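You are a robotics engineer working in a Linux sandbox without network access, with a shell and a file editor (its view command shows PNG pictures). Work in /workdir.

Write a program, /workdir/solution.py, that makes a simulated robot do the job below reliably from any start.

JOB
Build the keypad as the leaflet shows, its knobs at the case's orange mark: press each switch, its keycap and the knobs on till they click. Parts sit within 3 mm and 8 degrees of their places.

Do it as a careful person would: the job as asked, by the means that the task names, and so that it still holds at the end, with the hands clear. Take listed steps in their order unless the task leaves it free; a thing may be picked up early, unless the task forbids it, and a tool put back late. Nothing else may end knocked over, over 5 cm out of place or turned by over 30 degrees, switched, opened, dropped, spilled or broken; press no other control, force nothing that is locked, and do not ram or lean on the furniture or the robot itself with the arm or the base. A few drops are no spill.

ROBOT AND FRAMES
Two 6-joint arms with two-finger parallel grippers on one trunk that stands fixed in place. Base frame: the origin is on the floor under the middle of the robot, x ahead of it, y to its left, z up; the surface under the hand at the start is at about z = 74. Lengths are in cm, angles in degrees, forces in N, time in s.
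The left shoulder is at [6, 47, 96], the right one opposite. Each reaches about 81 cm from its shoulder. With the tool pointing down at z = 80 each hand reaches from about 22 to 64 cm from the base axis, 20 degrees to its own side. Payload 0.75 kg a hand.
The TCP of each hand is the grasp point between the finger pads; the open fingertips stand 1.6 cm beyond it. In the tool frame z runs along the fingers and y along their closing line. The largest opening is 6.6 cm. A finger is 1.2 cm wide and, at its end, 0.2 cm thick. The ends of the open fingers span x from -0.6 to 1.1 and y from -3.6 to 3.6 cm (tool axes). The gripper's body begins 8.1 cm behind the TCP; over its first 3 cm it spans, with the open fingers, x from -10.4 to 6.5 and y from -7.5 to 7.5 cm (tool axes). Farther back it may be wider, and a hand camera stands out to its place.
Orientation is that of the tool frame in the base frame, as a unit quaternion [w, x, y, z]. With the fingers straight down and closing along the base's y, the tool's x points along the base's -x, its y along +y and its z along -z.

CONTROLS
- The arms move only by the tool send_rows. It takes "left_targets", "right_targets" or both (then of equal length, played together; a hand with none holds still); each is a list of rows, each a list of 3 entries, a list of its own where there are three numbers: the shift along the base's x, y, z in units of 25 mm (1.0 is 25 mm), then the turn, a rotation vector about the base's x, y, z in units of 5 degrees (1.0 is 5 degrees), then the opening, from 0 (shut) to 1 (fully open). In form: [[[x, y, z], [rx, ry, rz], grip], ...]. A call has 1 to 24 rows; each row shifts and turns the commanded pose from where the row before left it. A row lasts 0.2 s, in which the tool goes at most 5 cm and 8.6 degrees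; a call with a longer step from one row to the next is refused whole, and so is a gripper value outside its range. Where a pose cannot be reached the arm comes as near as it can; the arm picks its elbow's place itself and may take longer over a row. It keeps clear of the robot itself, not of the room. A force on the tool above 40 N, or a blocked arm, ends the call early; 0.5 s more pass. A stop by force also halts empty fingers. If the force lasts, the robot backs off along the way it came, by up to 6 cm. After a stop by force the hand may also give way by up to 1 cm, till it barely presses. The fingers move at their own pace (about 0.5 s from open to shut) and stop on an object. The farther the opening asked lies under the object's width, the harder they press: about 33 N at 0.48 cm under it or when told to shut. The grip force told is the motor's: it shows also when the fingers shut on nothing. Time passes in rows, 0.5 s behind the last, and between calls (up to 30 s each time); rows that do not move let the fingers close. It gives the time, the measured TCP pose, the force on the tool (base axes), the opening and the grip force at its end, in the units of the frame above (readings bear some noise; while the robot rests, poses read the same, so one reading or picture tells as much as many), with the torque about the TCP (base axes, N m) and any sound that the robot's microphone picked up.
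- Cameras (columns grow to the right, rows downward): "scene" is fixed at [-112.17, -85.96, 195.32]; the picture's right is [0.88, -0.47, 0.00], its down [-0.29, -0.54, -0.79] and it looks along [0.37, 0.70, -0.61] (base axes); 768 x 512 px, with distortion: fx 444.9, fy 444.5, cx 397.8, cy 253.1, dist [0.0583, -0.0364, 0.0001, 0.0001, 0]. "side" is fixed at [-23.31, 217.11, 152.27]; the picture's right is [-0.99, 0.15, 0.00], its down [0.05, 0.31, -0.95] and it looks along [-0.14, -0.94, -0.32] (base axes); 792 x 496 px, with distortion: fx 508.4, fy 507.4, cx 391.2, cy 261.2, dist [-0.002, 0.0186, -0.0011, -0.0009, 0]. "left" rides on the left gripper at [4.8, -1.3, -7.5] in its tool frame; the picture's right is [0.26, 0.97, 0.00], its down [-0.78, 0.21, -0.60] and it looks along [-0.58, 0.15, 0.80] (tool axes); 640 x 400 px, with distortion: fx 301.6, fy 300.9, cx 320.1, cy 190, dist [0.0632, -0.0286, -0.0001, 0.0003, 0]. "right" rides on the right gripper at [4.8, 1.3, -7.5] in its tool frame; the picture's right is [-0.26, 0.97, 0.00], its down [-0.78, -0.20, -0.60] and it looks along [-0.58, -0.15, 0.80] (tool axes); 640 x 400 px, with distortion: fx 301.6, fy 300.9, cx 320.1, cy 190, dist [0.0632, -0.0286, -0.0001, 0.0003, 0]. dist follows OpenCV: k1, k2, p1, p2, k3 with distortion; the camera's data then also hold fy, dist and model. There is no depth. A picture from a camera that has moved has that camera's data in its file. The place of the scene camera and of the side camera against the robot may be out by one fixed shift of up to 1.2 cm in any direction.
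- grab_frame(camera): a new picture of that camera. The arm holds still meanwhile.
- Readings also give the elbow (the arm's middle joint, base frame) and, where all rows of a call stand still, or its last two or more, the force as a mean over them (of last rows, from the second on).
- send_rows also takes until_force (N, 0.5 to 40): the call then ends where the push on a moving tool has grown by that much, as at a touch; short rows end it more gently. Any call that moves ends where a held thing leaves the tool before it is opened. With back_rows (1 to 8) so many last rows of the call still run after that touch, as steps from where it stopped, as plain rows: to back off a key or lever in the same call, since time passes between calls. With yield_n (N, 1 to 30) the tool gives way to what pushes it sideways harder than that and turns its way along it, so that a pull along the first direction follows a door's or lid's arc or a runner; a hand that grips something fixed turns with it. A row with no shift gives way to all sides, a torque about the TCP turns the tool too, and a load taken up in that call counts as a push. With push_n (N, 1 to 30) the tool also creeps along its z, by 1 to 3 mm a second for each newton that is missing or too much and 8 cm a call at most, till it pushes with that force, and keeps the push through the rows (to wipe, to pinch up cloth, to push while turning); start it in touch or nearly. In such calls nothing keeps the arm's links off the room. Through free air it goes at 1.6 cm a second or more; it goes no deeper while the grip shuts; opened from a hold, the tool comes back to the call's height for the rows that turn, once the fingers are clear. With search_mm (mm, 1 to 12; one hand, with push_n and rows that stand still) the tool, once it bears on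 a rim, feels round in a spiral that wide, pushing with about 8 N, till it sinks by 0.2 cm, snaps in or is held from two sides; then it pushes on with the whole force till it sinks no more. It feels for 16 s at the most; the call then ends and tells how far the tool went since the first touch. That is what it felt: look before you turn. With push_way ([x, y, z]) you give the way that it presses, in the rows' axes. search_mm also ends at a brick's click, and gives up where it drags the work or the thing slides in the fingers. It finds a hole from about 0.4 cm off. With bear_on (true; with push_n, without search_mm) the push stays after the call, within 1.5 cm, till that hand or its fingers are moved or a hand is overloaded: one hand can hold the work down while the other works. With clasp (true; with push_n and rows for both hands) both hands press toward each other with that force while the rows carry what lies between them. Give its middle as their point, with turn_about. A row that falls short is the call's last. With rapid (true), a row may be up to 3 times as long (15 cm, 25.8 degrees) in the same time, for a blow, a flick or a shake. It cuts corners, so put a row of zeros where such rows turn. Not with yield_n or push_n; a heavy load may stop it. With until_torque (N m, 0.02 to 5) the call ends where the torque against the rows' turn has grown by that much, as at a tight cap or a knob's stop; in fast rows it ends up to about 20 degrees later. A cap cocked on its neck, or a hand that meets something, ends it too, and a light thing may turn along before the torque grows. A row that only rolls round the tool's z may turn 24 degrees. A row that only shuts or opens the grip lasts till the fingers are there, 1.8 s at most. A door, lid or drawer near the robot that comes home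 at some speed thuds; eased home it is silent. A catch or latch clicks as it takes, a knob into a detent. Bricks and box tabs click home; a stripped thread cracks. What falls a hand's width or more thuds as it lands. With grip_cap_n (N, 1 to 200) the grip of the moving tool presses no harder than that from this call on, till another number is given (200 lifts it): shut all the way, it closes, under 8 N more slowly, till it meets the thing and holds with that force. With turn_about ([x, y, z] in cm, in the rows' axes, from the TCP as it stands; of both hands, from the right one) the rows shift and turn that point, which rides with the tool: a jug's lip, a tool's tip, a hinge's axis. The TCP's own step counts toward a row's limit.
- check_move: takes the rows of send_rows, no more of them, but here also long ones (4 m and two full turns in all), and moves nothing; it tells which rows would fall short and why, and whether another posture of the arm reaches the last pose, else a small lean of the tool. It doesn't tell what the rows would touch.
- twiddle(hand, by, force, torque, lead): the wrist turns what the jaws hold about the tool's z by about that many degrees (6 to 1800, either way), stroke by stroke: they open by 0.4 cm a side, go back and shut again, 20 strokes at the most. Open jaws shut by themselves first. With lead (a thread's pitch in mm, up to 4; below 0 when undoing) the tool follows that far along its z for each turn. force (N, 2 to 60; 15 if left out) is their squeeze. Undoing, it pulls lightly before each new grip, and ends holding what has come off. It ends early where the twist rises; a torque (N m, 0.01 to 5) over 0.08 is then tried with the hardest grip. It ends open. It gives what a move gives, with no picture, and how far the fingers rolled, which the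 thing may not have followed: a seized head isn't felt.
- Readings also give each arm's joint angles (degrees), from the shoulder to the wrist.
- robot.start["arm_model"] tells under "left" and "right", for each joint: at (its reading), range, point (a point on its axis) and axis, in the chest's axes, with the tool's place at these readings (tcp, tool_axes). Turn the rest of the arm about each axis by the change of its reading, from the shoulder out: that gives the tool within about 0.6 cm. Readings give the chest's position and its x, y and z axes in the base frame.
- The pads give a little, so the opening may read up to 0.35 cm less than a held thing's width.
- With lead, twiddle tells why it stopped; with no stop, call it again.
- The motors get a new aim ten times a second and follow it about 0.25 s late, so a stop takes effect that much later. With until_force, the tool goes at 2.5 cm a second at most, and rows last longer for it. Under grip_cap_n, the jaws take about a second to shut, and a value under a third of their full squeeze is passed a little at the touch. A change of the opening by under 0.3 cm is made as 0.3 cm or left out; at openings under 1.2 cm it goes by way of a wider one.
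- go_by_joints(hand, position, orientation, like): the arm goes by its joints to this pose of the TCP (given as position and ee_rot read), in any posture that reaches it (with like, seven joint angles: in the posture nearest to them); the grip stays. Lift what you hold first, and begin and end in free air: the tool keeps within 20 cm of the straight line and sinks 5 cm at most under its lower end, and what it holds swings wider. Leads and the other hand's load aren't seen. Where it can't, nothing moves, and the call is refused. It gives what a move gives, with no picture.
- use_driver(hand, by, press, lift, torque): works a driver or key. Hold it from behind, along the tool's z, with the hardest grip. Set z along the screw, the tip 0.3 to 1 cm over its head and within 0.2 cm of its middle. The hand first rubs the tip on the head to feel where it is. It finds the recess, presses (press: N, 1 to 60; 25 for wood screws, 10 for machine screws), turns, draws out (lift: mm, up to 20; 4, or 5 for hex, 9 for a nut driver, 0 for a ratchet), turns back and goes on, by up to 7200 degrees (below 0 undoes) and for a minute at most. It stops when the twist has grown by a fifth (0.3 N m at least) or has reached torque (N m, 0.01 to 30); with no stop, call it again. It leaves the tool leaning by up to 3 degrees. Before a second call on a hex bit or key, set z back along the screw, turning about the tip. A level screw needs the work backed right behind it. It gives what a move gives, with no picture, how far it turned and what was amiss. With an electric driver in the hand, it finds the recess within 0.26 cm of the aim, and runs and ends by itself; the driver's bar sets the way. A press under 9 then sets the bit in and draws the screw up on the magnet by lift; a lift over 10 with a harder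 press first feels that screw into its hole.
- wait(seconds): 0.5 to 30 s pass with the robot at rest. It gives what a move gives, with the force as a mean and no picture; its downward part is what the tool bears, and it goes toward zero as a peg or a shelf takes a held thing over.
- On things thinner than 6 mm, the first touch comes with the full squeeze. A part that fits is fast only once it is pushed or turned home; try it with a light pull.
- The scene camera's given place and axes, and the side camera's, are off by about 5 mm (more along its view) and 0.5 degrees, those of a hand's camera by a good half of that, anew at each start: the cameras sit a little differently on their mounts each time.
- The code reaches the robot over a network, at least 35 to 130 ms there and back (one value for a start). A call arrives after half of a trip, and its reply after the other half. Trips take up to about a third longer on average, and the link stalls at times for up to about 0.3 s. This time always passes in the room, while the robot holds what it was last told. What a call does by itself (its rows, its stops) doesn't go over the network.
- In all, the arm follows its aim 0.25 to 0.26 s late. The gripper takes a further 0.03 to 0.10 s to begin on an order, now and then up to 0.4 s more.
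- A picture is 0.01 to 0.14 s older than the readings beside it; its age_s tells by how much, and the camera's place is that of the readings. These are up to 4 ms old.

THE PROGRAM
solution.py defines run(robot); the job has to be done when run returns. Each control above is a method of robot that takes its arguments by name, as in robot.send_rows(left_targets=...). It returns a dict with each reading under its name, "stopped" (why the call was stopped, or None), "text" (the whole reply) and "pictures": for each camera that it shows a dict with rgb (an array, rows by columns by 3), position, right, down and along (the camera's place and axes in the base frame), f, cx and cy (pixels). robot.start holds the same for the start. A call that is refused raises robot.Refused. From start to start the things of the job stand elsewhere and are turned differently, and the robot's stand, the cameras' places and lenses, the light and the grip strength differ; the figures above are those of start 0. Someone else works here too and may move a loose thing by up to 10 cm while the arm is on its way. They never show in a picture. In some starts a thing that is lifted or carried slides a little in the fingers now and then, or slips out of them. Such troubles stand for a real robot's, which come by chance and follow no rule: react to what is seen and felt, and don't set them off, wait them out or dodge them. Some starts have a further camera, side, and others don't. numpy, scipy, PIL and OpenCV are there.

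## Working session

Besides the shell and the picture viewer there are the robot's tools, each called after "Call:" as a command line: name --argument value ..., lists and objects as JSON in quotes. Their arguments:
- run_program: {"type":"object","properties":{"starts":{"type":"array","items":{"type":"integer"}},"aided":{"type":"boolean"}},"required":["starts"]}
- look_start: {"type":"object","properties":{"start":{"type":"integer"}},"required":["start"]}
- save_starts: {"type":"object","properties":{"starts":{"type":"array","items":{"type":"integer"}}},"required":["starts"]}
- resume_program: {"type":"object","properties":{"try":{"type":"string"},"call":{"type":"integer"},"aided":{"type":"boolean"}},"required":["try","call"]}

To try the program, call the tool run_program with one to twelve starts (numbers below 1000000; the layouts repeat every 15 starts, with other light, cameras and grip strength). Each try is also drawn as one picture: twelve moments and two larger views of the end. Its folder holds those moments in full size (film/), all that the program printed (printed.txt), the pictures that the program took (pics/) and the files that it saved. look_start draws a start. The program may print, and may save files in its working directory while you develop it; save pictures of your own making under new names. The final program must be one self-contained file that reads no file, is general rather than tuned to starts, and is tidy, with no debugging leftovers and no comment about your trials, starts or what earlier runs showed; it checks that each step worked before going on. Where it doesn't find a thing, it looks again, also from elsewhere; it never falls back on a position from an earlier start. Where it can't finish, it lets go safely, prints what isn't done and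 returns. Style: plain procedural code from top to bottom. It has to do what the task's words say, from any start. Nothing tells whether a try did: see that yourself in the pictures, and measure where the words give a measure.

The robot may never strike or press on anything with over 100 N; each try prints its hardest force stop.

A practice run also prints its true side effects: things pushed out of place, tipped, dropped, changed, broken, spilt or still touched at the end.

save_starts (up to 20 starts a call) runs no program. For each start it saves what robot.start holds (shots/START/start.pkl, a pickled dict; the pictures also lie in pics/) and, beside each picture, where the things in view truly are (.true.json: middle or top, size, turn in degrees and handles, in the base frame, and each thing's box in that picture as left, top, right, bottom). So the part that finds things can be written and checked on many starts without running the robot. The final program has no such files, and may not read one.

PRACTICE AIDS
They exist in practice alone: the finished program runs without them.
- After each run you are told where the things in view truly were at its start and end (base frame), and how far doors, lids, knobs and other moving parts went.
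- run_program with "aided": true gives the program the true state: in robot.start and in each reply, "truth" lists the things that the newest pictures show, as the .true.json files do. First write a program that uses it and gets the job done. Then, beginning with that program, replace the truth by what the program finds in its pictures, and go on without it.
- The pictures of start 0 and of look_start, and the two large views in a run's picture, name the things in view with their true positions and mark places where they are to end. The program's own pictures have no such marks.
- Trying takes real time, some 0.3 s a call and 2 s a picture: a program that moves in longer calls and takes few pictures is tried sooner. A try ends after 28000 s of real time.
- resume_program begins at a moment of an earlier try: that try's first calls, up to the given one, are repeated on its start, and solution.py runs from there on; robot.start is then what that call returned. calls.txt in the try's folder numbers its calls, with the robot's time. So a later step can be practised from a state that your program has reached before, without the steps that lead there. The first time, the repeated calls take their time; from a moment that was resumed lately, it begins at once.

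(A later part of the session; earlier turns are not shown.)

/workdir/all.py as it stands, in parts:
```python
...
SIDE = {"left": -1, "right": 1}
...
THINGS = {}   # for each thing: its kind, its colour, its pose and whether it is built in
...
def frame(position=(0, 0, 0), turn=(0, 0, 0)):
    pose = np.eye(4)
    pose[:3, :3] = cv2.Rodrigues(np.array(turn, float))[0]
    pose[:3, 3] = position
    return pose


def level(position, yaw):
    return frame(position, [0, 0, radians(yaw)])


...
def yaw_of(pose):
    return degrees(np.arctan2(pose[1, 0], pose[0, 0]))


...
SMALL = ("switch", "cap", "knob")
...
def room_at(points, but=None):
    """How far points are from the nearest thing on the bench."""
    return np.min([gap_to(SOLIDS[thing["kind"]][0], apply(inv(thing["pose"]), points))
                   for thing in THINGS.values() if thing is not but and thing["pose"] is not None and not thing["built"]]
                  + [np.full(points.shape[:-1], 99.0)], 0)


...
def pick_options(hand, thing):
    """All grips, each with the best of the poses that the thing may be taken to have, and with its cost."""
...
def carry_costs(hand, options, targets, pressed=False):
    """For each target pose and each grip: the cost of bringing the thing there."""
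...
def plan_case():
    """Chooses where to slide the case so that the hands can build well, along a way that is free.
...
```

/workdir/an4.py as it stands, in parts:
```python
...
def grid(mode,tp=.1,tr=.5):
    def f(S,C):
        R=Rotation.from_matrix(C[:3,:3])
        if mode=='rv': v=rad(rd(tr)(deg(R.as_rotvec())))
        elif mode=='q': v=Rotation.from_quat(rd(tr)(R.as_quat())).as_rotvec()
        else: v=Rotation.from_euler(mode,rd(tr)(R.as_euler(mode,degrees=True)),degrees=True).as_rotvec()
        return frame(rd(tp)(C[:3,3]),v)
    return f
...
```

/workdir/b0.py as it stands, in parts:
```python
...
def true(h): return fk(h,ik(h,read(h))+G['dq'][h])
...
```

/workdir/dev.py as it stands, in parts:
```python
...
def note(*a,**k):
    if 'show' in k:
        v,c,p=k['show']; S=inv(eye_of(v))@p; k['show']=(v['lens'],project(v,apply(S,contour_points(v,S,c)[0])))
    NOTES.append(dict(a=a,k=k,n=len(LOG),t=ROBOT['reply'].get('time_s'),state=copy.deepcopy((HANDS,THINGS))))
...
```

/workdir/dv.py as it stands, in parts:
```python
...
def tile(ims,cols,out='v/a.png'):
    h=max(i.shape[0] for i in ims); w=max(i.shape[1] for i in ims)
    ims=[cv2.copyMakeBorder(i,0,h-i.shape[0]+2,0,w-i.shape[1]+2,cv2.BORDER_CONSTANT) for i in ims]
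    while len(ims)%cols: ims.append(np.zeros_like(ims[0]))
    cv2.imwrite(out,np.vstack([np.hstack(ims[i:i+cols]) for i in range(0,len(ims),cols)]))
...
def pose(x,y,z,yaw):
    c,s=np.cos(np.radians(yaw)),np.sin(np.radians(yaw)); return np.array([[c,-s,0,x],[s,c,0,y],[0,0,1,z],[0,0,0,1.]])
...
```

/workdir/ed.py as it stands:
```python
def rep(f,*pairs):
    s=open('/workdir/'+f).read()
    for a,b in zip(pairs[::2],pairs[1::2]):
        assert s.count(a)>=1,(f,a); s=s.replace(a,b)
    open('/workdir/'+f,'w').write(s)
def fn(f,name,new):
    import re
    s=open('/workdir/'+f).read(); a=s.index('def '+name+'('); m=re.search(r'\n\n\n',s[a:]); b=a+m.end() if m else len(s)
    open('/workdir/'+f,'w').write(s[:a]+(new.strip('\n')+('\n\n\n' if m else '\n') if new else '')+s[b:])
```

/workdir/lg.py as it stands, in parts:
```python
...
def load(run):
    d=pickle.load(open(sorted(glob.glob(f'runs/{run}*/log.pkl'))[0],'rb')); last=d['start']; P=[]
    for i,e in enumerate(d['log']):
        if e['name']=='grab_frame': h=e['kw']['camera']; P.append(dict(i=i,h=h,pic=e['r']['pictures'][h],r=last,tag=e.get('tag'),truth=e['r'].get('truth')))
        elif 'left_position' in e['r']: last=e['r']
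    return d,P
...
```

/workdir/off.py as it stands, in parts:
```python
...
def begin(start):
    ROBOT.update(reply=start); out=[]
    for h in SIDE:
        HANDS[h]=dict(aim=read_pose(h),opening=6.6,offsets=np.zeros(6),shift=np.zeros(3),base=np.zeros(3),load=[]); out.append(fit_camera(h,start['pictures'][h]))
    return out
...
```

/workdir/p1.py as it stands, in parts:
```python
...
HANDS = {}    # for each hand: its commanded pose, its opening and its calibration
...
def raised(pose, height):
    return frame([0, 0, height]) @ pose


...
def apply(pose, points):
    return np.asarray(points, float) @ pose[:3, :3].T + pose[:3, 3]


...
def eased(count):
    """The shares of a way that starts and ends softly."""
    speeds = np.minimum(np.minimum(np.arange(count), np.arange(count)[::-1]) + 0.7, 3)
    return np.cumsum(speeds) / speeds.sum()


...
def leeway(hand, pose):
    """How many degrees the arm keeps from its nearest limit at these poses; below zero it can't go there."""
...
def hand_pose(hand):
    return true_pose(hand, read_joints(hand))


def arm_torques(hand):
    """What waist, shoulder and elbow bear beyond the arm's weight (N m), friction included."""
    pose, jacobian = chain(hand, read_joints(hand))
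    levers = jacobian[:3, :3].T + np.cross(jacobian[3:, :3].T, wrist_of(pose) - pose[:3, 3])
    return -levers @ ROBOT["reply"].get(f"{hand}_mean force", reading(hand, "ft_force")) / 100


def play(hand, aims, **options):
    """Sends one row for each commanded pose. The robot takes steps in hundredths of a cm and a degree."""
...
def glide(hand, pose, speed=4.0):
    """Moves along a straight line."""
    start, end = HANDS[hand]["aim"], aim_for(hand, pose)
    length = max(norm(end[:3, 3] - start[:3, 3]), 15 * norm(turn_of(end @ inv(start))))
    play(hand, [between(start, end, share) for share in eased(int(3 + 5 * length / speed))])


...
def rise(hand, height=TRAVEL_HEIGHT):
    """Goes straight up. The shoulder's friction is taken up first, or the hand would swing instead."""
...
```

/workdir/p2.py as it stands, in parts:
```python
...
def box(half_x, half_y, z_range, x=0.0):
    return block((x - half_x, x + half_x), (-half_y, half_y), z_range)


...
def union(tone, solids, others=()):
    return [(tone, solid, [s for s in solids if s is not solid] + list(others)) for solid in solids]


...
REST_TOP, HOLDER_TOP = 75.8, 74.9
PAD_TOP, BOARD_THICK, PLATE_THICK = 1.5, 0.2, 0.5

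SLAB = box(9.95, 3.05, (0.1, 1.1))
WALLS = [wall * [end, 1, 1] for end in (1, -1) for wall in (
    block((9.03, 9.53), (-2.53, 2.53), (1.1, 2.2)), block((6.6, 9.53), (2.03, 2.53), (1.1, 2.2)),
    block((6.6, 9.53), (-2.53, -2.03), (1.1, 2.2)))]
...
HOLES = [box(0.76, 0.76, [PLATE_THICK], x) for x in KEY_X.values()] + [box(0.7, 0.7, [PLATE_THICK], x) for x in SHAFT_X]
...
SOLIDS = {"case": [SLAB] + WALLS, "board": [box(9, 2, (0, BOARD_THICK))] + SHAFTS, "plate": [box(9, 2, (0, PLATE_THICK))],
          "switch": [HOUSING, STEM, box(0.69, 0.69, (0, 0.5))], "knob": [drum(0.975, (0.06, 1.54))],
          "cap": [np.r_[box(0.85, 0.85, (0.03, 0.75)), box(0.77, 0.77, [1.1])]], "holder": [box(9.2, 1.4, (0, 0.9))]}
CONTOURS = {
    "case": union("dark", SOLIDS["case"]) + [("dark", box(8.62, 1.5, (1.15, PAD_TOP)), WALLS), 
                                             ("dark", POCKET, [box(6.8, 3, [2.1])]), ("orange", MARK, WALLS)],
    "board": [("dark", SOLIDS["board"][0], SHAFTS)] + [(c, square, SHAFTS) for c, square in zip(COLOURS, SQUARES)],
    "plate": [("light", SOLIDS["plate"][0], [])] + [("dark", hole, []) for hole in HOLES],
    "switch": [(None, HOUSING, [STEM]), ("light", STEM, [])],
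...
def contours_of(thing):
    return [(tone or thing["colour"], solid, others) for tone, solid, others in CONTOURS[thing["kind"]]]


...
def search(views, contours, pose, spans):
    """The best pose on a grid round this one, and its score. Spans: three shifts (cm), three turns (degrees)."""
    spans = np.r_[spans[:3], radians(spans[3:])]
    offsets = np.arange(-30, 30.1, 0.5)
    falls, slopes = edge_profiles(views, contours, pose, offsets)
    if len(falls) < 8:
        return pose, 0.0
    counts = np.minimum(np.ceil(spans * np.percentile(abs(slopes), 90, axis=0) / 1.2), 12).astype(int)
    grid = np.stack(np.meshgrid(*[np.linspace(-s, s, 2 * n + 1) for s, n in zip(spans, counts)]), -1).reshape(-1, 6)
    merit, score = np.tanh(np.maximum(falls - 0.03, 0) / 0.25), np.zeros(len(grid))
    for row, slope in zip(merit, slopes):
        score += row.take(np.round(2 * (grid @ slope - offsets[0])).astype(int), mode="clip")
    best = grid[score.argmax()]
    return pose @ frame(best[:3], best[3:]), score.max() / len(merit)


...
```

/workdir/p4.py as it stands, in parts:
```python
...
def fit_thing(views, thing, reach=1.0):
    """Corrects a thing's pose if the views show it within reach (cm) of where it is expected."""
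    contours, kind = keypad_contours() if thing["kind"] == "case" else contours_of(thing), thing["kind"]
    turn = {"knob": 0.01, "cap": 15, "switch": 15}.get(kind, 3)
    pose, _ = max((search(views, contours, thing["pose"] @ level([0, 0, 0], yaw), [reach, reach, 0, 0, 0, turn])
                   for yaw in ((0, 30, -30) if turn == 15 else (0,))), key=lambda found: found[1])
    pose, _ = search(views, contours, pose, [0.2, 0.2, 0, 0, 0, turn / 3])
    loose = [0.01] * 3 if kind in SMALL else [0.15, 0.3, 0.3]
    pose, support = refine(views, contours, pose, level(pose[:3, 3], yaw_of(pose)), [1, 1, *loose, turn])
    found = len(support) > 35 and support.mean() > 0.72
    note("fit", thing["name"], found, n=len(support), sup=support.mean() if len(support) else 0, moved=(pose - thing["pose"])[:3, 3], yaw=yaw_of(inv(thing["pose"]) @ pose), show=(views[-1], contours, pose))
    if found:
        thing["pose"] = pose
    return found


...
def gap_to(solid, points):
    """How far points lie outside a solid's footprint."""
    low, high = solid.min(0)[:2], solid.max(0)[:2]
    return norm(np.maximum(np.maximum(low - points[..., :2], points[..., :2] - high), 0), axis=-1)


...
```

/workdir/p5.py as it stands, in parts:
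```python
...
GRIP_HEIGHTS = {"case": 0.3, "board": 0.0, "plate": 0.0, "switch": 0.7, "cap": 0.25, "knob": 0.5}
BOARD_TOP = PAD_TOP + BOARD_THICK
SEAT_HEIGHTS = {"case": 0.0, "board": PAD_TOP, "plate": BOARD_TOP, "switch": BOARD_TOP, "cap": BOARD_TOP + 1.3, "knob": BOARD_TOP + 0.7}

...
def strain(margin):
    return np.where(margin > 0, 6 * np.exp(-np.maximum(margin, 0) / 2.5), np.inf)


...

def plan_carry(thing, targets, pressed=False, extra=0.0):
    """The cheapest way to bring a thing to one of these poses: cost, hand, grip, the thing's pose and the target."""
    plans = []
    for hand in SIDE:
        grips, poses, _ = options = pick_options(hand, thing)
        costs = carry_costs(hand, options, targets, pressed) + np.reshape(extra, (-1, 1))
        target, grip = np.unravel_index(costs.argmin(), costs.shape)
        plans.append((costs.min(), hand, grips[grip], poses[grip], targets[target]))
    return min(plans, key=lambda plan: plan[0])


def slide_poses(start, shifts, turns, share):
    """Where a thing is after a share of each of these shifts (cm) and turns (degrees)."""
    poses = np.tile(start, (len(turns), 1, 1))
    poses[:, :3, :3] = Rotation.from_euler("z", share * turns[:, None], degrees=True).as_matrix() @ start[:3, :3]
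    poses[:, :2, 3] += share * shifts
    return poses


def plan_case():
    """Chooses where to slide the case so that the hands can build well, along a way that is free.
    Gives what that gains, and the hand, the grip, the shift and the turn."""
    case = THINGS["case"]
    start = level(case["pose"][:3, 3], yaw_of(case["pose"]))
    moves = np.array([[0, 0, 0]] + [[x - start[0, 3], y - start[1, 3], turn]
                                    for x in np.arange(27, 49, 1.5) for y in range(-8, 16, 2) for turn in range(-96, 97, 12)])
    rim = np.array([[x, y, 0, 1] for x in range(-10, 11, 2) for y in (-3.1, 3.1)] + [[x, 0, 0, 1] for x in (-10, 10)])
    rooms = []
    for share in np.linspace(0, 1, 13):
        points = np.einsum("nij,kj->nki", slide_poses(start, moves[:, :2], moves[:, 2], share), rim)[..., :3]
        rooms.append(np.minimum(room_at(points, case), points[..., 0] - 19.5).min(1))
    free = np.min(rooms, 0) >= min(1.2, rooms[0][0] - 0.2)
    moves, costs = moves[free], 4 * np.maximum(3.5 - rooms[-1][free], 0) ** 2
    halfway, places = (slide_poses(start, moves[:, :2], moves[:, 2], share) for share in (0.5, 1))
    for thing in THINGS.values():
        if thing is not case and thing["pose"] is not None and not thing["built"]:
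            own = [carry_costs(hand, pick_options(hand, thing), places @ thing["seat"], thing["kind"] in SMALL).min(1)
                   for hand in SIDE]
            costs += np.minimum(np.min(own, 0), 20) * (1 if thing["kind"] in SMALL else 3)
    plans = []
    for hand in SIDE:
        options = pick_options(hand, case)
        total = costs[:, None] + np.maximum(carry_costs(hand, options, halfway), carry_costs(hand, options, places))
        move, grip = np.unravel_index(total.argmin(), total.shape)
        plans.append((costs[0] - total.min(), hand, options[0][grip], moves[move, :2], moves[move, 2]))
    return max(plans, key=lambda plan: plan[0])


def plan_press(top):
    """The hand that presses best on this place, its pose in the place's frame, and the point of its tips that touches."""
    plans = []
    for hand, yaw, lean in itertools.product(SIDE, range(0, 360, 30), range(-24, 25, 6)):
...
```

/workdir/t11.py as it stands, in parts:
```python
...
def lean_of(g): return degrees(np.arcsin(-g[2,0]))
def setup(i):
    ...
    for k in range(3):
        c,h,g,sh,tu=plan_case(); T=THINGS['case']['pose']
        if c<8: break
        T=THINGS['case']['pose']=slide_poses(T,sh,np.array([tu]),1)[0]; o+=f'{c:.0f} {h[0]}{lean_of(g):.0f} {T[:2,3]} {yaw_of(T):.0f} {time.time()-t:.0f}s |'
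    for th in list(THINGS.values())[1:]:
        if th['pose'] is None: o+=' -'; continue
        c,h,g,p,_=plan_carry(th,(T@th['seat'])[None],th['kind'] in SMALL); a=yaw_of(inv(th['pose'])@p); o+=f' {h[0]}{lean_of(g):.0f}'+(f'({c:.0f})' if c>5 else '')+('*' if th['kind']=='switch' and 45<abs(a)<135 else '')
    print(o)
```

```bash
cd /workdir && python - <<'E'
import glob,json,collections
C=collections.defaultdict(list)
for i in list(range(15))+[15,22,37,1000]:
    T={}
    for f in glob.glob(f'shots/{i}/pics/*.true.json'):
        for t in json.load(open(f))['things']: T[t['name']]=t
    for n,t in T.items():
        if not any(k in n for k in ('keycap','key switch','brass knob','keypad','switch plate','holder','plate rest')): C[n].append((i,t['centre'],t['size']))
for n,v in C.items(): print(n,len(v),v[:3] if 'leaf' not in n else [(a,b[:2]) for a,b,c in v]+[v[0][2]])
E
python t11.py; cat lg.py | head -30; cat dv.py
```

```text
leaflet 1 [(37, [73.0, 3.6]), [42.0, 19.3, 26.5]]
0 257 r-33 [33. -2.] -39 2s | l0 l0 r-12* r-33(6)* r-9* r-27* r-18* r-3 r-6 r-15 r0 r0 r0 r0
1 251 r39 [34.5 -6. ] -44 2s | l-9 l-27(6) r0* r-12* r0* r-6* r-3* r-18 r0 r-9 - r0 r0 r0
2 165 l3 [33.  0.] 128 2s | l0 l0 r-15* r-27* r-12* r-21* r-18* r0 r0 r27 r0 r0 r-3 r-6
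3 178 l3 [37.5  4. ] 20 1s | l0 l0 r12* r33(5)* r-6* r-21* r-18* r0 r3 r45(11) r-9 r-15 l-12 l-24
4 250 l-24 [34.5  0. ] -31 2s | l0 l0 r-3* r-24 r0* r-15 r-9 r-3 r-3 r-3 r0 r0 r0 r0
5 190 l-18 [36.  0.] 21 2s | l0 l-3 r-6* r30(6)* r-3* r21* r-12* r-3 r0 - r0 r-3 r-9 r-15
6 162 l6 [33.  4.] -151 1s | l0 l-15 r-24* r39(8)* r-21* r33(5)* r30* l9 r-15 r-12 r-6 r6 - r-18
7  l0 l0 l-33(inf) l-27* l-33(inf) l-33(5)* l45(12)* l-21 l-21 l-3 l-33(inf) l-18 l-30 l-3
8 141 l-9 [34.5 12. ] 39 1s | l0 l0 r15* r30(6)* r21* r-27* r-33(6)* l0 r15 r-15 r24 r-30(5) l-33(5) l-24
9 192 r36 [42.  6.] -95 1s |63 l3 [36.  4.] 1 2s |11 l0 [33.  6.] 49 4s | l0 l0 r-6* r18* r-3* r-12* r-12* r-3 r0 r9 r-6 r-12 r-18 l-6
10 231 l9 [31.5  0. ] 123 3s | l0 l0 r-12* r-27* r-9* r-21* r-15* r12 r0 r0 r0 r0 r-3 r-18
11 167 l-3 [31.5  4. ] -123 1s | l0 l0 r24* r24* r12* r18* r15* l-15 r18 l-18 r9 r18 r-3 l-9
12 15 r-12 [34.5 -2. ] -43 2s | l-3 l-21 r-12* r-33(5)* r-9* r-24* r-18* r0 r-3 r21 r0 r-6 r0 r0
13 156 l0 [31.5  0. ] -97 2s | l0 l0 r-15* r-24* r15* r-21* r-18* r-12 r-6 l42(10) - r-3 r0 r-3
14 187 l-9 [31.5  0. ] 92 2s | l0 l0 r-6* r-12* r6* r-9* r-6* r-6 r0 r18 r-3 r0 r-3 r-9
import pickle,glob,sys,cv2,numpy as np
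from dv import tile,zoom
def load(run):
    d=pickle.load(open(sorted(glob.glob(f'runs/{run}*/log.pkl'))[0],'rb')); last=d['start']; P=[]
    for i,e in enumerate(d['log']):
        if e['name']=='grab_frame': h=e['kw']['camera']; P.append(dict(i=i,h=h,pic=e['r']['pictures'][h],r=last,tag=e.get('tag'),truth=e['r'].get('truth')))
        elif 'left_position' in e['r']: last=e['r']
    return d,P
if __name__=='__main__':
    d,P=load(sys.argv[1]); ids=eval(sys.argv[2]); box=eval(sys.argv[3]) if len(sys.argv)>3 else (0,0,640,400); cols=int(sys.argv[4]) if len(sys.argv)>4 else 3
    ims=[zoom(P[i]['pic']['rgb'],box,1500/cols/(box[2]-box[0]),gamma=.7,ticks=False) for i in ids]
    for i,im in zip(ids,ims): cv2.putText(im,str(i),(5,20),0,.6,(0,255,255),2)
    tile(ims,cols,sys.argv[5] if len(sys.argv)>5 else 'v/a.png')
def scatter(sets,title='',size=(370,280),xr=None,yr=None):
    im=np.full((size[1],size[0],3),255,np.uint8); X=np.concatenate([s[0] for s in sets]); Y=np.concatenate([s[1] for s in sets])
    xr=xr or(X.min(),X.max()); yr=yr or(Y.min(),Y.max())
    f=lambda x,y:(int(30+(x-xr[0])/(xr[1]-xr[0])*(size[0]-40)),int(size[1]-20-(y-yr[0])/(yr[1]-yr[0])*(size[1]-30)))
    def ticks(r):
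        s=10**np.floor(np.log10((r[1]-r[0])/3)); s*=[m for m in(1,2,5,10) if (r[1]-r[0])/s/m<10][0]; return np.arange(np.ceil(r[0]/s),r[1]/s)*s
    for t in ticks(xr): cv2.line(im,f(t,yr[0]),f(t,yr[1]),(215,)*3); cv2.putText(im,'%g'%round(t,4),(f(t,0)[0]-10,size[1]-5),0,.35,(0,0,0))
    for t in ticks(yr): cv2.line(im,f(xr[0],t),f(xr[1],t),(215,)*3); cv2.putText(im,'%g'%round(t,4),(0,f(0,t)[1]+4),0,.35,(0,0,0))
    for s,c in zip(sets,[(0,0,255),(255,0,0),(0,160,0),(0,0,0),(255,0,255),(0,160,255),(160,160,0),(120,120,120)]*4):
        for x,y in zip(s[0],s[1]): cv2.circle(im,f(x,y),2,c,-1)
    cv2.putText(im,title,(40,15),0,.45,(0,0,0)); return im
import pickle,cv2,numpy as np
np.set_printoptions(precision=3,suppress=True,linewidth=200)
def load(run):
    import glob
    d=pickle.load(open(glob.glob(f'runs/{run:03d}_*/log.pkl')[0] if isinstance(run,int) else f'runs/{run}/log.pkl','rb'))
    return d,[e for e in d['log'] if 'pic' in e]
def zoom(rgb,box,s,lines=(),pts=(),gamma=1.0,flip=True,ticks=True):
    x0,y0,x1,y1=[int(b) for b in box]
    pad=cv2.copyMakeBorder(rgb,400,400,400,400,cv2.BORDER_CONSTANT)
    im=cv2.resize(np.ascontiguousarray(pad[y0+400:y1+400,x0+400:x1+400,::-1]),None,fx=s,fy=s,interpolation=cv2.INTER_CUBIC)
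    if gamma!=1: im=(255*(im/255.)**gamma).astype(np.uint8)
    f=lambda u:np.round(((np.clip(np.array(u),-3000,3000)-[x0,y0]+0.5)*s-0.5)*16).astype(np.int32)
    for u,c in lines: cv2.polylines(im,[f(u)],False,c,1,cv2.LINE_AA,4)
    for u,c in pts:
        for v in f(u): cv2.circle(im,tuple(int(a) for a in v),10,c,-1,cv2.LINE_AA,4)
    if flip: im=np.ascontiguousarray(im[::-1,::-1])
    if ticks:
        st=20 if s>2.5 else 50
        for x in range((x0//st+1)*st,x1,st):
            X=int((x1-x-0.5)*s if flip else (x-x0+.5)*s); cv2.line(im,(X,0),(X,6),(0,255,255)); cv2.putText(im,str(x),(X-10,16),0,0.35,(0,255,255))
        for y in range((y0//st+1)*st,y1,st):
            Y=int((y1-y-0.5)*s if flip else (y-y0+.5)*s); cv2.line(im,(0,Y),(6,Y),(0,255,255)); cv2.putText(im,str(y),(8,Y+4),0,0.35,(0,255,255))
    return im
def tile(ims,cols,out='v/a.png'):
    h=max(i.shape[0] for i in ims); w=max(i.shape[1] for i in ims)
    ims=[cv2.copyMakeBorder(i,0,h-i.shape[0]+2,0,w-i.shape[1]+2,cv2.BORDER_CONSTANT) for i in ims]
    while len(ims)%cols: ims.append(np.zeros_like(ims[0]))
    cv2.imwrite(out,np.vstack([np.hstack(ims[i:i+cols]) for i in range(0,len(ims),cols)]))
def campose(pic):
    u,_,v=np.linalg.svd(np.array([pic['right'],pic['down'],pic['along']]).T); T=np.eye(4); T[:3,:3]=u@v; T[:3,3]=pic['position']; return T
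def proj(pic,Xc):
    x=Xc[...,0]/Xc[...,2]; y=Xc[...,1]/Xc[...,2]; k1,k2,p1,p2,k3=pic['dist']; r=np.minimum(x*x+y*y,2.5); g=1+r*(k1+r*(k2+r*k3))
    return np.stack([pic['f']*(x*g+2*p1*x*y+p2*(r+2*x*x))+pic['cx'],pic['fy']*(y*g+p1*(r+2*y*y)+2*p2*x*y)+pic['cy']],-1)
def ap(T,X): return np.asarray(X)@T[:3,:3].T+T[:3,3]
def pose(x,y,z,yaw):
    c,s=np.cos(np.radians(yaw)),np.sin(np.radians(yaw)); return np.array([[c,-s,0,x],[s,c,0,y],[0,0,1,z],[0,0,0,1.]])
inv=np.linalg.inv
def rect(cx,cy,hx,hy,z): return np.array([[cx-hx,cy-hy,z],[cx+hx,cy-hy,z],[cx+hx,cy+hy,z],[cx-hx,cy+hy,z],[cx-hx,cy-hy,z]],float)
def tr(e):
    out={}
    for t in e['truth']:
        n=t['name']; out[n+'2' if n in out else n]=t
    return out
```

```bash
cd /workdir && cat > t26.py <<'E'
from t11 import *
begin(pickle.load(open('shots/0/start.pkl','rb')))
setup(7); case=THINGS['case']
for h in SIDE:
    g,p,c=pick_options(h,case); print(h,[(round(yaw_of(x@frame(turn=[0,np.pi,0]))),round(lean_of(x)),round(k,1)) for x,k in zip(g,c) if np.isfinite(k)])
print(plan_case())
for n,t in THINGS.items():
    if t['pose'] is not None: print(n,t['pose'][:2,3],[(h,np.round(pick_options(h,t)[2].min(),1)) for h in SIDE])
E
python t26.py
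```

```text
left [(0, -33, np.float64(4.3)), (0, -30, np.float64(3.5)), (0, -27, np.float64(2.9)), (0, -24, np.float64(2.3)), (0, -21, np.float64(1.7)), (0, -18, np.float64(1.3)), (0, -15, np.float64(0.9)), (0, -12, np.float64(0.6)), (0, -9, np.float64(0.3)), (0, -6, np.float64(0.1)), (0, -3, np.float64(0.0)), (0, 0, np.float64(0.0)), (0, 3, np.float64(0.1)), (0, 6, np.float64(0.2)), (0, 9, np.float64(0.4)), (0, 12, np.float64(0.7)), (0, 15, np.float64(1.1)), (0, 18, np.float64(1.7)), (0, 21, np.float64(2.7)), (0, 24, np.float64(4.6)), (180, -24, np.float64(8.0)), (180, -21, np.float64(3.8)), (180, -18, np.float64(2.1)), (180, -15, np.float64(1.3)), (180, -12, np.float64(0.8)), (180, -9, np.float64(0.4)), (180, -6, np.float64(0.2)), (180, -3, np.float64(0.1)), (180, 0, np.float64(0.0)), (180, 3, np.float64(0.0)), (180, 6, np.float64(0.1)), (180, 9, np.float64(0.3)), (180, 12, np.float64(0.6)), (180, 15, np.float64(0.9)), (180, 18, np.float64(1.3)), (180, 21, np.float64(1.7)), (180, 24, np.float64(2.3)), (180, 27, np.float64(2.9)), (180, 30, np.float64(3.5)), (180, 33, np.float64(4.3)), (180, 36, np.float64(5.1)), (180, 39, np.float64(5.9)), (180, 42, np.float64(6.9)), (180, 45, np.float64(7.9))]
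right []
(np.float64(5.844800378748658), 'left', array([[-1.  ,  0.  , -0.05,  0.  ],
       [ 0.  ,  1.  ,  0.  ,  0.  ],
       [ 0.05,  0.  , -1.  ,  0.33],
       [ 0.  ,  0.  ,  0.  ,  1.  ]]), array([-3., -8.]), np.float64(-12.0))
case [51. 18.] [('left', np.float64(0.0)), ('right', np.float64(inf))]
board [46.5 42.3] [('left', np.float64(0.0)), ('right', np.float64(inf))]
plate [54.4 41.4] [('left', np.float64(0.0)), ('right', np.float64(inf))]
red switch [58.08 -2.12] [('left', np.float64(inf)), ('right', np.float64(13.5))]
yellow switch [59.21  8.62] [('left', np.float64(3.2)), ('right', np.float64(inf))]
green switch [57.7 -5.7] [('left', np.float64(inf)), ('right', np.float64(6.3))]
blue switch [58.83  5.04] [('left', np.float64(5.2)), ('right', np.float64(inf))]
purple switch [58.45  1.46] [('left', np.float64(11.9)), ('right', np.float64(inf))]
red cap [45.1 -2.9] [('left', np.float64(2.6)), ('right', np.float64(0.4))]
yellow cap [36.6 -9.8] [('left', np.float64(2.1)), ('right', np.float64(0.0))]
green cap [40.6  4.8] [('left', np.float64(0.0)), ('right', np.float64(1.1))]
blue cap [ 53.4 -15.4] [('left', np.float64(inf)), ('right', np.float64(0.1))]
purple cap [40.9 -6.4] [('left', np.float64(1.7)), ('right', np.float64(0.0))]
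inner knob [ 43.6 -10.5] [('left', np.float64(4.9)), ('right', np.float64(0.0))]
outer knob [31.3 -3.7] [('left', np.float64(0.1)), ('right', np.float64(0.0))]
```

View /workdir/shots/7/pics/000_scene.png

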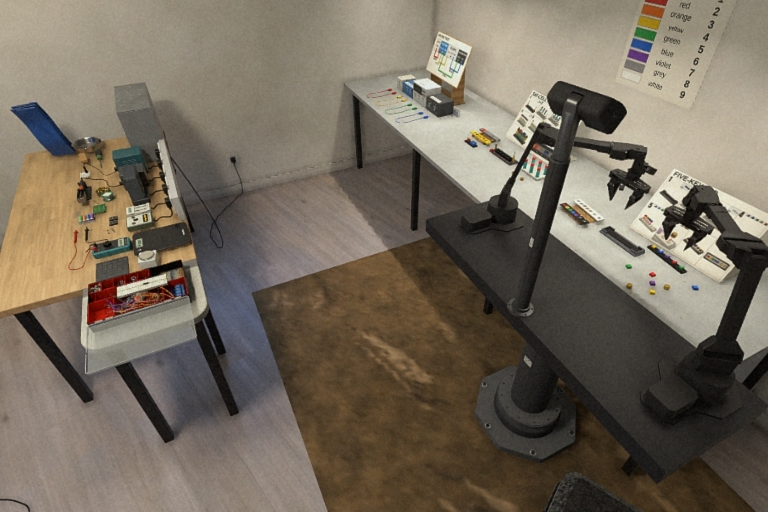

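```bash
cd /workdir && cat > t26.py <<'E'
from t11 import *
begin(pickle.load(open('shots/0/start.pkl','rb')))
setup(7); case=THINGS['case']
G=np.array([[x,y,a] for x in np.arange(27,49,1.5) for y in range(-8,24,2) for a in range(0,360,12)])
places=np.array([level([x,y,74],a) for x,y,a in G])
rim = np.array([[x, y, 0, 1] for x in range(-10, 11, 2) for y in (-3.1, 3.1)] + [[x, 0, 0, 1] for x in (-10, 10)])
pts=np.einsum("nij,kj->nki", places, rim)[..., :3]; room=np.minimum(room_at(pts, case), pts[..., 0] - 19.5).min(1)
C=[]
for t in list(THINGS.values())[1:]:
    C.append(np.min([carry_costs(h,pick_options(h,t),places@t['seat'],t['kind'] in SMALL and PR).min(1) for h in SIDE],0)) if (PR:=int(sys.argv[1]))>=0 else 0
C=np.array(C).T; tot=np.minimum(C,30).sum(1)
np.set_printoptions(precision=0)
for m in (room>-9,room>1.2):
    for i in np.argsort(np.where(m,tot,999))[:6]: print(G[i],round(room[i],1),round(tot[i]),C[i])
    print()
E
python t26.py 1; python t26.py 0
```

```text
[ 36.  -2. 156.] 0.0 43 [ 0.  0. 14.  3.  6.  6. 12.  1.  0.  1.  0.  0.  0.  0.]
[ 34.  -2. 156.] 0.0 44 [ 0.  0. 14.  3.  6.  6. 12.  0.  0.  1.  0.  0.  0.  0.]
[ 36.  -2. 168.] 0.0 44 [ 0.  0. 14.  3.  6.  6. 12.  1.  0.  1.  0.  0.  0.  0.]
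[ 36.  -4. 156.] 0.0 44 [ 0.  0. 14.  4.  6.  6. 12.  0.  0.  1.  0.  0.  0.  0.]
[ 38.  -2. 168.] 0.0 44 [ 0.  0. 14.  3.  6.  5. 12.  1.  0.  1.  0.  0.  0.  0.]
[ 38.  -2. 156.] 0.0 44 [ 0.  0. 14.  3.  7.  6. 12.  1.  0.  1.  0.  0.  0.  0.]

[32. -6. 84.] 1.3 47 [ 0.  0. 14.  3.  9.  6. 12.  1.  0.  1.  0.  0.  0.  0.]
[ 33.   6. 216.] 1.2 48 [ 0.  0. 14.  3.  7.  5. 12.  3.  2.  0.  1.  0.  0.  0.]
[ 36.   4. 192.] 2.0 49 [ 0.  0. 15.  3.  6.  6. 12.  3.  2.  0.  1.  1.  0.  0.]
[ 32.   6. 216.] 2.1 49 [ 0.  0. 14.  3.  8.  5. 12.  3.  2.  0.  1.  0.  0.  1.]
[32. -4. 84.] 1.5 49 [ 0.  0. 15.  3. 11.  6. 12.  1.  0.  1.  0.  0.  0.  0.]
[ 34.   4. 192.] 1.5 50 [ 0.  0. 14.  3.  7.  6. 13.  3.  2.  0.  1.  0.  0.  0.]

[ 36.  -2. 156.] 0.0 43 [ 0.  0. 14.  3.  6.  6. 12.  1.  0.  1.  0.  0.  0.  0.]
[ 36.   0. 156.] 0.1 43 [ 0.  0. 14.  3.  6.  6. 12.  1.  0.  0.  0.  0.  0.  0.]
[ 38.  -2. 156.] 0.0 43 [ 0.  0. 14.  3.  6.  5. 12.  1.  0.  1.  0.  0.  0.  0.]
[ 34.  -2. 156.] 0.0 43 [ 0.  0. 14.  3.  6.  6. 12.  0.  0.  1.  0.  0.  0.  0.]
[ 36.  -4. 156.] 0.0 43 [ 0.  0. 14.  3.  6.  6. 12.  0.  0.  1.  0.  0.  0.  0.]
[ 36.  -2. 168.] 0.0 44 [ 0.  0. 14.  3.  6.  6. 12.  1.  0.  1.  0.  0.  0.  0.]

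[32. -6. 84.] 1.3 44 [ 0.  0. 14.  3.  7.  5. 12.  1.  0.  1.  0.  0.  0.  0.]
[32. -4. 84.] 1.5 45 [ 0.  0. 14.  3.  9.  5. 12.  1.  0.  1.  0.  0.  0.  0.]
[ 33.   6. 216.] 1.2 47 [ 0.  0. 14.  3.  6.  5. 12.  3.  2.  0.  1.  0.  0.  0.]
[32. -2. 84.] 1.7 47 [ 0.  0. 15.  3. 10.  6. 12.  1.  0.  0.  0.  0.  0.  0.]
[32. -4. 36.] 1.6 48 [ 0.  0. 14.  3.  9.  6. 13.  1.  0.  1.  0.  0.  0.  0.]
[ 38.   4. 192.] 2.0 48 [ 0.  0. 14.  3.  6.  5. 12.  3.  2.  0.  1.  1.  0.  0.]
```

```bash
cd /workdir && cp p1.py old/p1_a.py && cp p6.py old/p6_a.py && python - <<'E'
from ed import *
fn('p1.py','arm_torques','')
fn('p1.py','steer','''
def steer(hand, miss, gain=0.35):
    """One step of a slow descent. The joints stick and slip, so a sideways miss is made up only in part."""
    start, shift = HANDS[hand]["aim"], np.r_[gain * miss[:2], min(miss[2], 0)]
    play(hand, [frame(shift * share) @ start for share in eased(6)])
''')
fn('p1.py','descend','''
def descend(hand, pose, point, tolerance):
    """Comes down in shrinking steps, till a point that rides with the hand is where this pose puts it.
    If it ends too far aside, the hand goes up and tries again."""
    goal, aside = apply(pose, point), np.zeros(3)
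    for attempt in range(4):
        rise(hand, pose[2, 3] + 4.5)
        glide(hand, raised(pose, 3.2))
        for gap, gain in ((2.0, 0.6), (1.2, 0.45), (0.65, 0.35), (0.3, 0.35), (0.1, 0.35), (0.0, 0.35), (0.0, 0.35)):
            miss = goal - apply(hand_pose(hand), point)
            if miss[2] < -gap - 0.08:
                steer(hand, miss + aside + [0, 0, gap], gain)
        miss = goal - apply(hand_pose(hand), point)
        note("descend", hand, attempt, miss=miss)
        if norm(miss[:2]) < tolerance * (1 + attempt / 4) and miss[2] < 0.3:
            return
        aside[:2] += 0.5 * miss[:2]
''')
fn('p4.py','keypad_contours','''
def built_solids(thing):
    return [apply(thing["seat"], solid) for solid in SOLIDS[thing["kind"]]] if thing["built"] else []


def keypad_contours():
    """The contours of the case with what is built in so far."""
    board, plate = built_solids(THINGS["board"]), built_solids(THINGS["plate"])
    if not board:
        return CONTOURS["case"]
    parts = [thing for thing in THINGS.values() if thing["built"] and thing["kind"] in SMALL]
    on_top = board[1:] + [solid for part in parts for solid in built_solids(part)[:2]]
    contours = union("dark", SOLIDS["case"], on_top + board[:1] + plate)
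    if not plate:
        return contours + [(tone, solid + [0, 0, PAD_TOP], on_top + WALLS) for tone, solid, _ in CONTOURS["board"]]
    top = BOARD_TOP + PLATE_THICK
    contours += [("light", plate[0], on_top + WALLS), ("light", box(9, 2, [top]), on_top + [box(7, 3, [top])])]
    contours += [("dark", hole + [0, 0, BOARD_TOP], on_top) for hole in HOLES]
    for part in parts:
        around = [solid for other in parts if other is not part for solid in built_solids(other)[:2]] + board[1:]
        contours += [(tone, apply(part["seat"], solid), around + [apply(part["seat"], own) for own in others])
                     for tone, solid, others in contours_of(part)]
    return contours
''')
rep('p5.py','BOARD_TOP = PAD_TOP + BOARD_THICK\n','')
rep('p2.py','PAD_TOP, BOARD_THICK, PLATE_THICK = 1.5, 0.2, 0.5\n','PAD_TOP, BOARD_THICK, PLATE_THICK = 1.5, 0.2, 0.5\nBOARD_TOP = PAD_TOP + BOARD_THICK\n',
 'merit, score = np.tanh(np.maximum(falls - 0.03, 0) / 0.25), np.zeros(len(grid))','merit, score = np.tanh(np.maximum(falls - 0.03, 0) / 0.25), -0.04 * len(falls) * norm(grid[:, :3], axis=1)')
rep('p5.py','"cap": BOARD_TOP + 1.3','"cap": BOARD_TOP + 1.2')
fn('p4.py','room_at','''
def gap_from(thing, points):
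    return gap_to(SOLIDS[thing["kind"]][0], apply(inv(thing["pose"]), points))


def loose_things():
    return [thing for thing in THINGS.values() if thing["pose"] is not None and not thing["built"]]


def room_at(points, but=None):
    """How far points are from the nearest thing on the bench."""
    return np.min([gap_from(thing, points) for thing in loose_things() if thing is not but]
                  + [np.full(points.shape[:-1], 99.0)], 0)
''')
fn('p5.py','carry_costs','''
def carry_costs(hand, options, targets):
    """For each target pose and each grip: the cost of bringing the thing there."""
    grips, _, costs = options
    table = np.full((len(targets), len(grips)), np.inf)
    hands = targets[:, None] @ grips[np.isfinite(costs)]
    table[:, np.isfinite(costs)] = strain(np.minimum(*[leeway(hand, raised(hands, up)) for up in (-1, 9)]))
    return table + costs
''')
rep('p5.py','def plan_carry(thing, targets, pressed=False, extra=0.0):','def plan_carry(thing, targets, extra=0.0):','carry_costs(hand, options, targets, pressed) +','carry_costs(hand, options, targets) +')
fn('p5.py','plan_case','''
def plan_case():
    """Chooses where to slide the case so that the hands can build well. Gives what that gains, the hand, the grip,
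    the move (x, y and turn), the points that the case sweeps, and the caps and knobs that lie in its way."""
    case = THINGS["case"]
    start = level(case["pose"][:3, 3], yaw_of(case["pose"]))
    moves = np.array([[0, 0, 0]] + [[x - start[0, 3], y - start[1, 3], turn] for x in np.arange(27, 49, 1.5)
                                    for y in range(-8, 16, 2) for turn in range(-96, 97, 12)])
    rim = np.array([[x, y, 0, 1] for x in range(-10, 11, 2) for y in (-3.1, 0, 3.1)])
    stages = np.stack([slide_poses(start, moves, share) for share in np.linspace(0, 1, 13)], 1)
    swept = np.einsum("nsij,kj->nski", stages, rim)[..., :3]
    costs, in_way = np.where(swept[..., 0].min((1, 2)) > 21, 4 * np.maximum(23 - swept[:, -1, :, 0].min(1), 0) ** 2, np.inf), []
    parts = [thing for thing in loose_things() if thing is not case]
    for part in parts:
        gaps = gap_from(part, swept).min(2) - 1.2 * (part["kind"] == "switch")
        crowding = np.where(gaps.min(1) < min(1.2, gaps[0, 0] - 0.2), np.inf, 4 * np.maximum(3.5 - gaps[:, -1], 0) ** 2)
        in_way.append((crowding > 25) & (part["kind"] in ("cap", "knob")))
        costs += np.where(in_way[-1], 25, crowding)
    free = np.isfinite(costs)
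    for part in parts:
        own = [carry_costs(hand, pick_options(hand, part), stages[free, -1] @ part["seat"]).min(1) for hand in SIDE]
        costs[free] += np.minimum(np.min(own, 0), 12 if part["kind"] in ("cap", "knob") else 60)
    plans = []
    for hand in SIDE:
        options = pick_options(hand, case)
        total = costs[free, None] + np.maximum(*[carry_costs(hand, options, stages[free, stage]) for stage in (6, 12)])
        move, grip = np.unravel_index(total.argmin(), total.shape)
        move = np.flatnonzero(free)[move]
        plans.append((min(costs[0], 999) - total.min(), hand, options[0][grip], moves[move], swept[move].reshape(-1, 3),
                      [part for part, blocks in zip(parts, in_way) if blocks[move]]))
    return max(plans, key=lambda plan: plan[0])
''')
fn('p5.py','slide_poses','''
def slide_poses(start, moves, share):
    """Where a thing is after a share of each of these moves: x and y in cm, and a turn in degrees."""
    poses = np.tile(start, (len(moves), 1, 1))
    poses[:, :3, :3] = Rotation.from_euler("z", share * moves[:, 2:], degrees=True).as_matrix() @ start[:3, :3]
    poses[:, :2, 3] += share * moves[:, :2]
    return poses
''')
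rep('t11.py',"c,h,g,sh,tu=plan_case()","c,h,g,mv,sw,iw=plan_case()","T=THINGS['case']['pose']=slide_poses(T,sh,np.array([tu]),1)[0];","T=THINGS['case']['pose']=slide_poses(T,mv[None],1)[0]; o+=str([t['name'] for t in iw] or ''); [t.update(pose=None) for t in iw];",",th['kind'] in SMALL)",")")
E
python t11.py
```

```text
0 295 r-33 [34.5 -2. ] -39 3s | l-3 l-3 r-12* r-33(6)* r-9* r-27* r-18* r0 r-6 r-15 r0 r0 r0 r0
1 342 r39 [34.5 -6. ] -44 3s | l-9 l-27(6) r0* r-12* r0* r-6* r-3* r-18 r0 r-9 - r0 r0 r0
2 345 l0 [33.  0.] 140 3s | l0 l0 r-15* r-27* r-12* r-21* r-18* r0 r0 r27 r0 r0 r0 r-6
3 338 l3 [31.5 -2. ] 68 3s | l-3 l0 r-12* r-30(5)* r-6* r-21* r18* r-6 r-3 l45(12) r0 r0 r3 r12
4 381 l-24 [34.5  0. ] -31 3s | l0 l0 r-3* r-24 r0* r-15 r-9 r-3 r-3 r-3 r0 r0 r0 r0
5 352 l21 [33. -2.] 33 3s | l0 l0 r-9* r-27* r-3* r21* r-12* r-6 r-3 - r0 r0 r-3 r-9
6 219 l6 [33.  4.] -151 3s | l0 l-15 r-24* r39(8)* r-21* r33(5)* r30* l9 r-18 r-12 r-6 r6 - r-18
7 ['green cap']90 l0 [36.  4.] -175 4s | l0 l0 r42(14) l-27* r-33(6)* l36(6)* l45(12)* l-21 l-21 - r-12 r-6 r6 l-3
8 316 l-9 [34.5 12. ] 39 3s | l0 l0 r15* r30(6)* r21* r-24* r-27* l0 r15 r21 r24 r-30 l-33(5) l-24
9 ['outer knob']279 r33 [33.  0.] 145 3s | l0 l0 r-6* r-18* r-3* r-12* r-9* r0 r0 r-6 r0 r3 r0 -
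10 374 l-9 [33. -2.] 135 3s | l-3 l0 r-12* r-27* r-9* r-21* r-15* r12 r0 r0 r0 r0 r0 r-18
11 336 l-3 [31.5  6. ] -99 4s | l0 l0 r-24* r-21* r-15* r-18* r-12* l-15 r-18 l-18 r12 r-15 r0 l-3
12 9 r-12 [34.5 -4. ] -43 3s | l-6 l-21 r-12* r-33(5)* r-9* r-24* r-18* r0 r0 r21 r0 r-6 r0 r0
13 333 l0 [31.5 -2. ] -97 3s | l0 l0 r-15* r-24* r15* r-21* r-18* r-6 r-3 l42(10) - r-3 r0 r-3
14 352 l-9 [31.5  0. ] 92 4s | l0 l0 r-6* r-12* r6* r-9* r-6* r-6 r0 r21 r-3 r0 r-6 r-12
```

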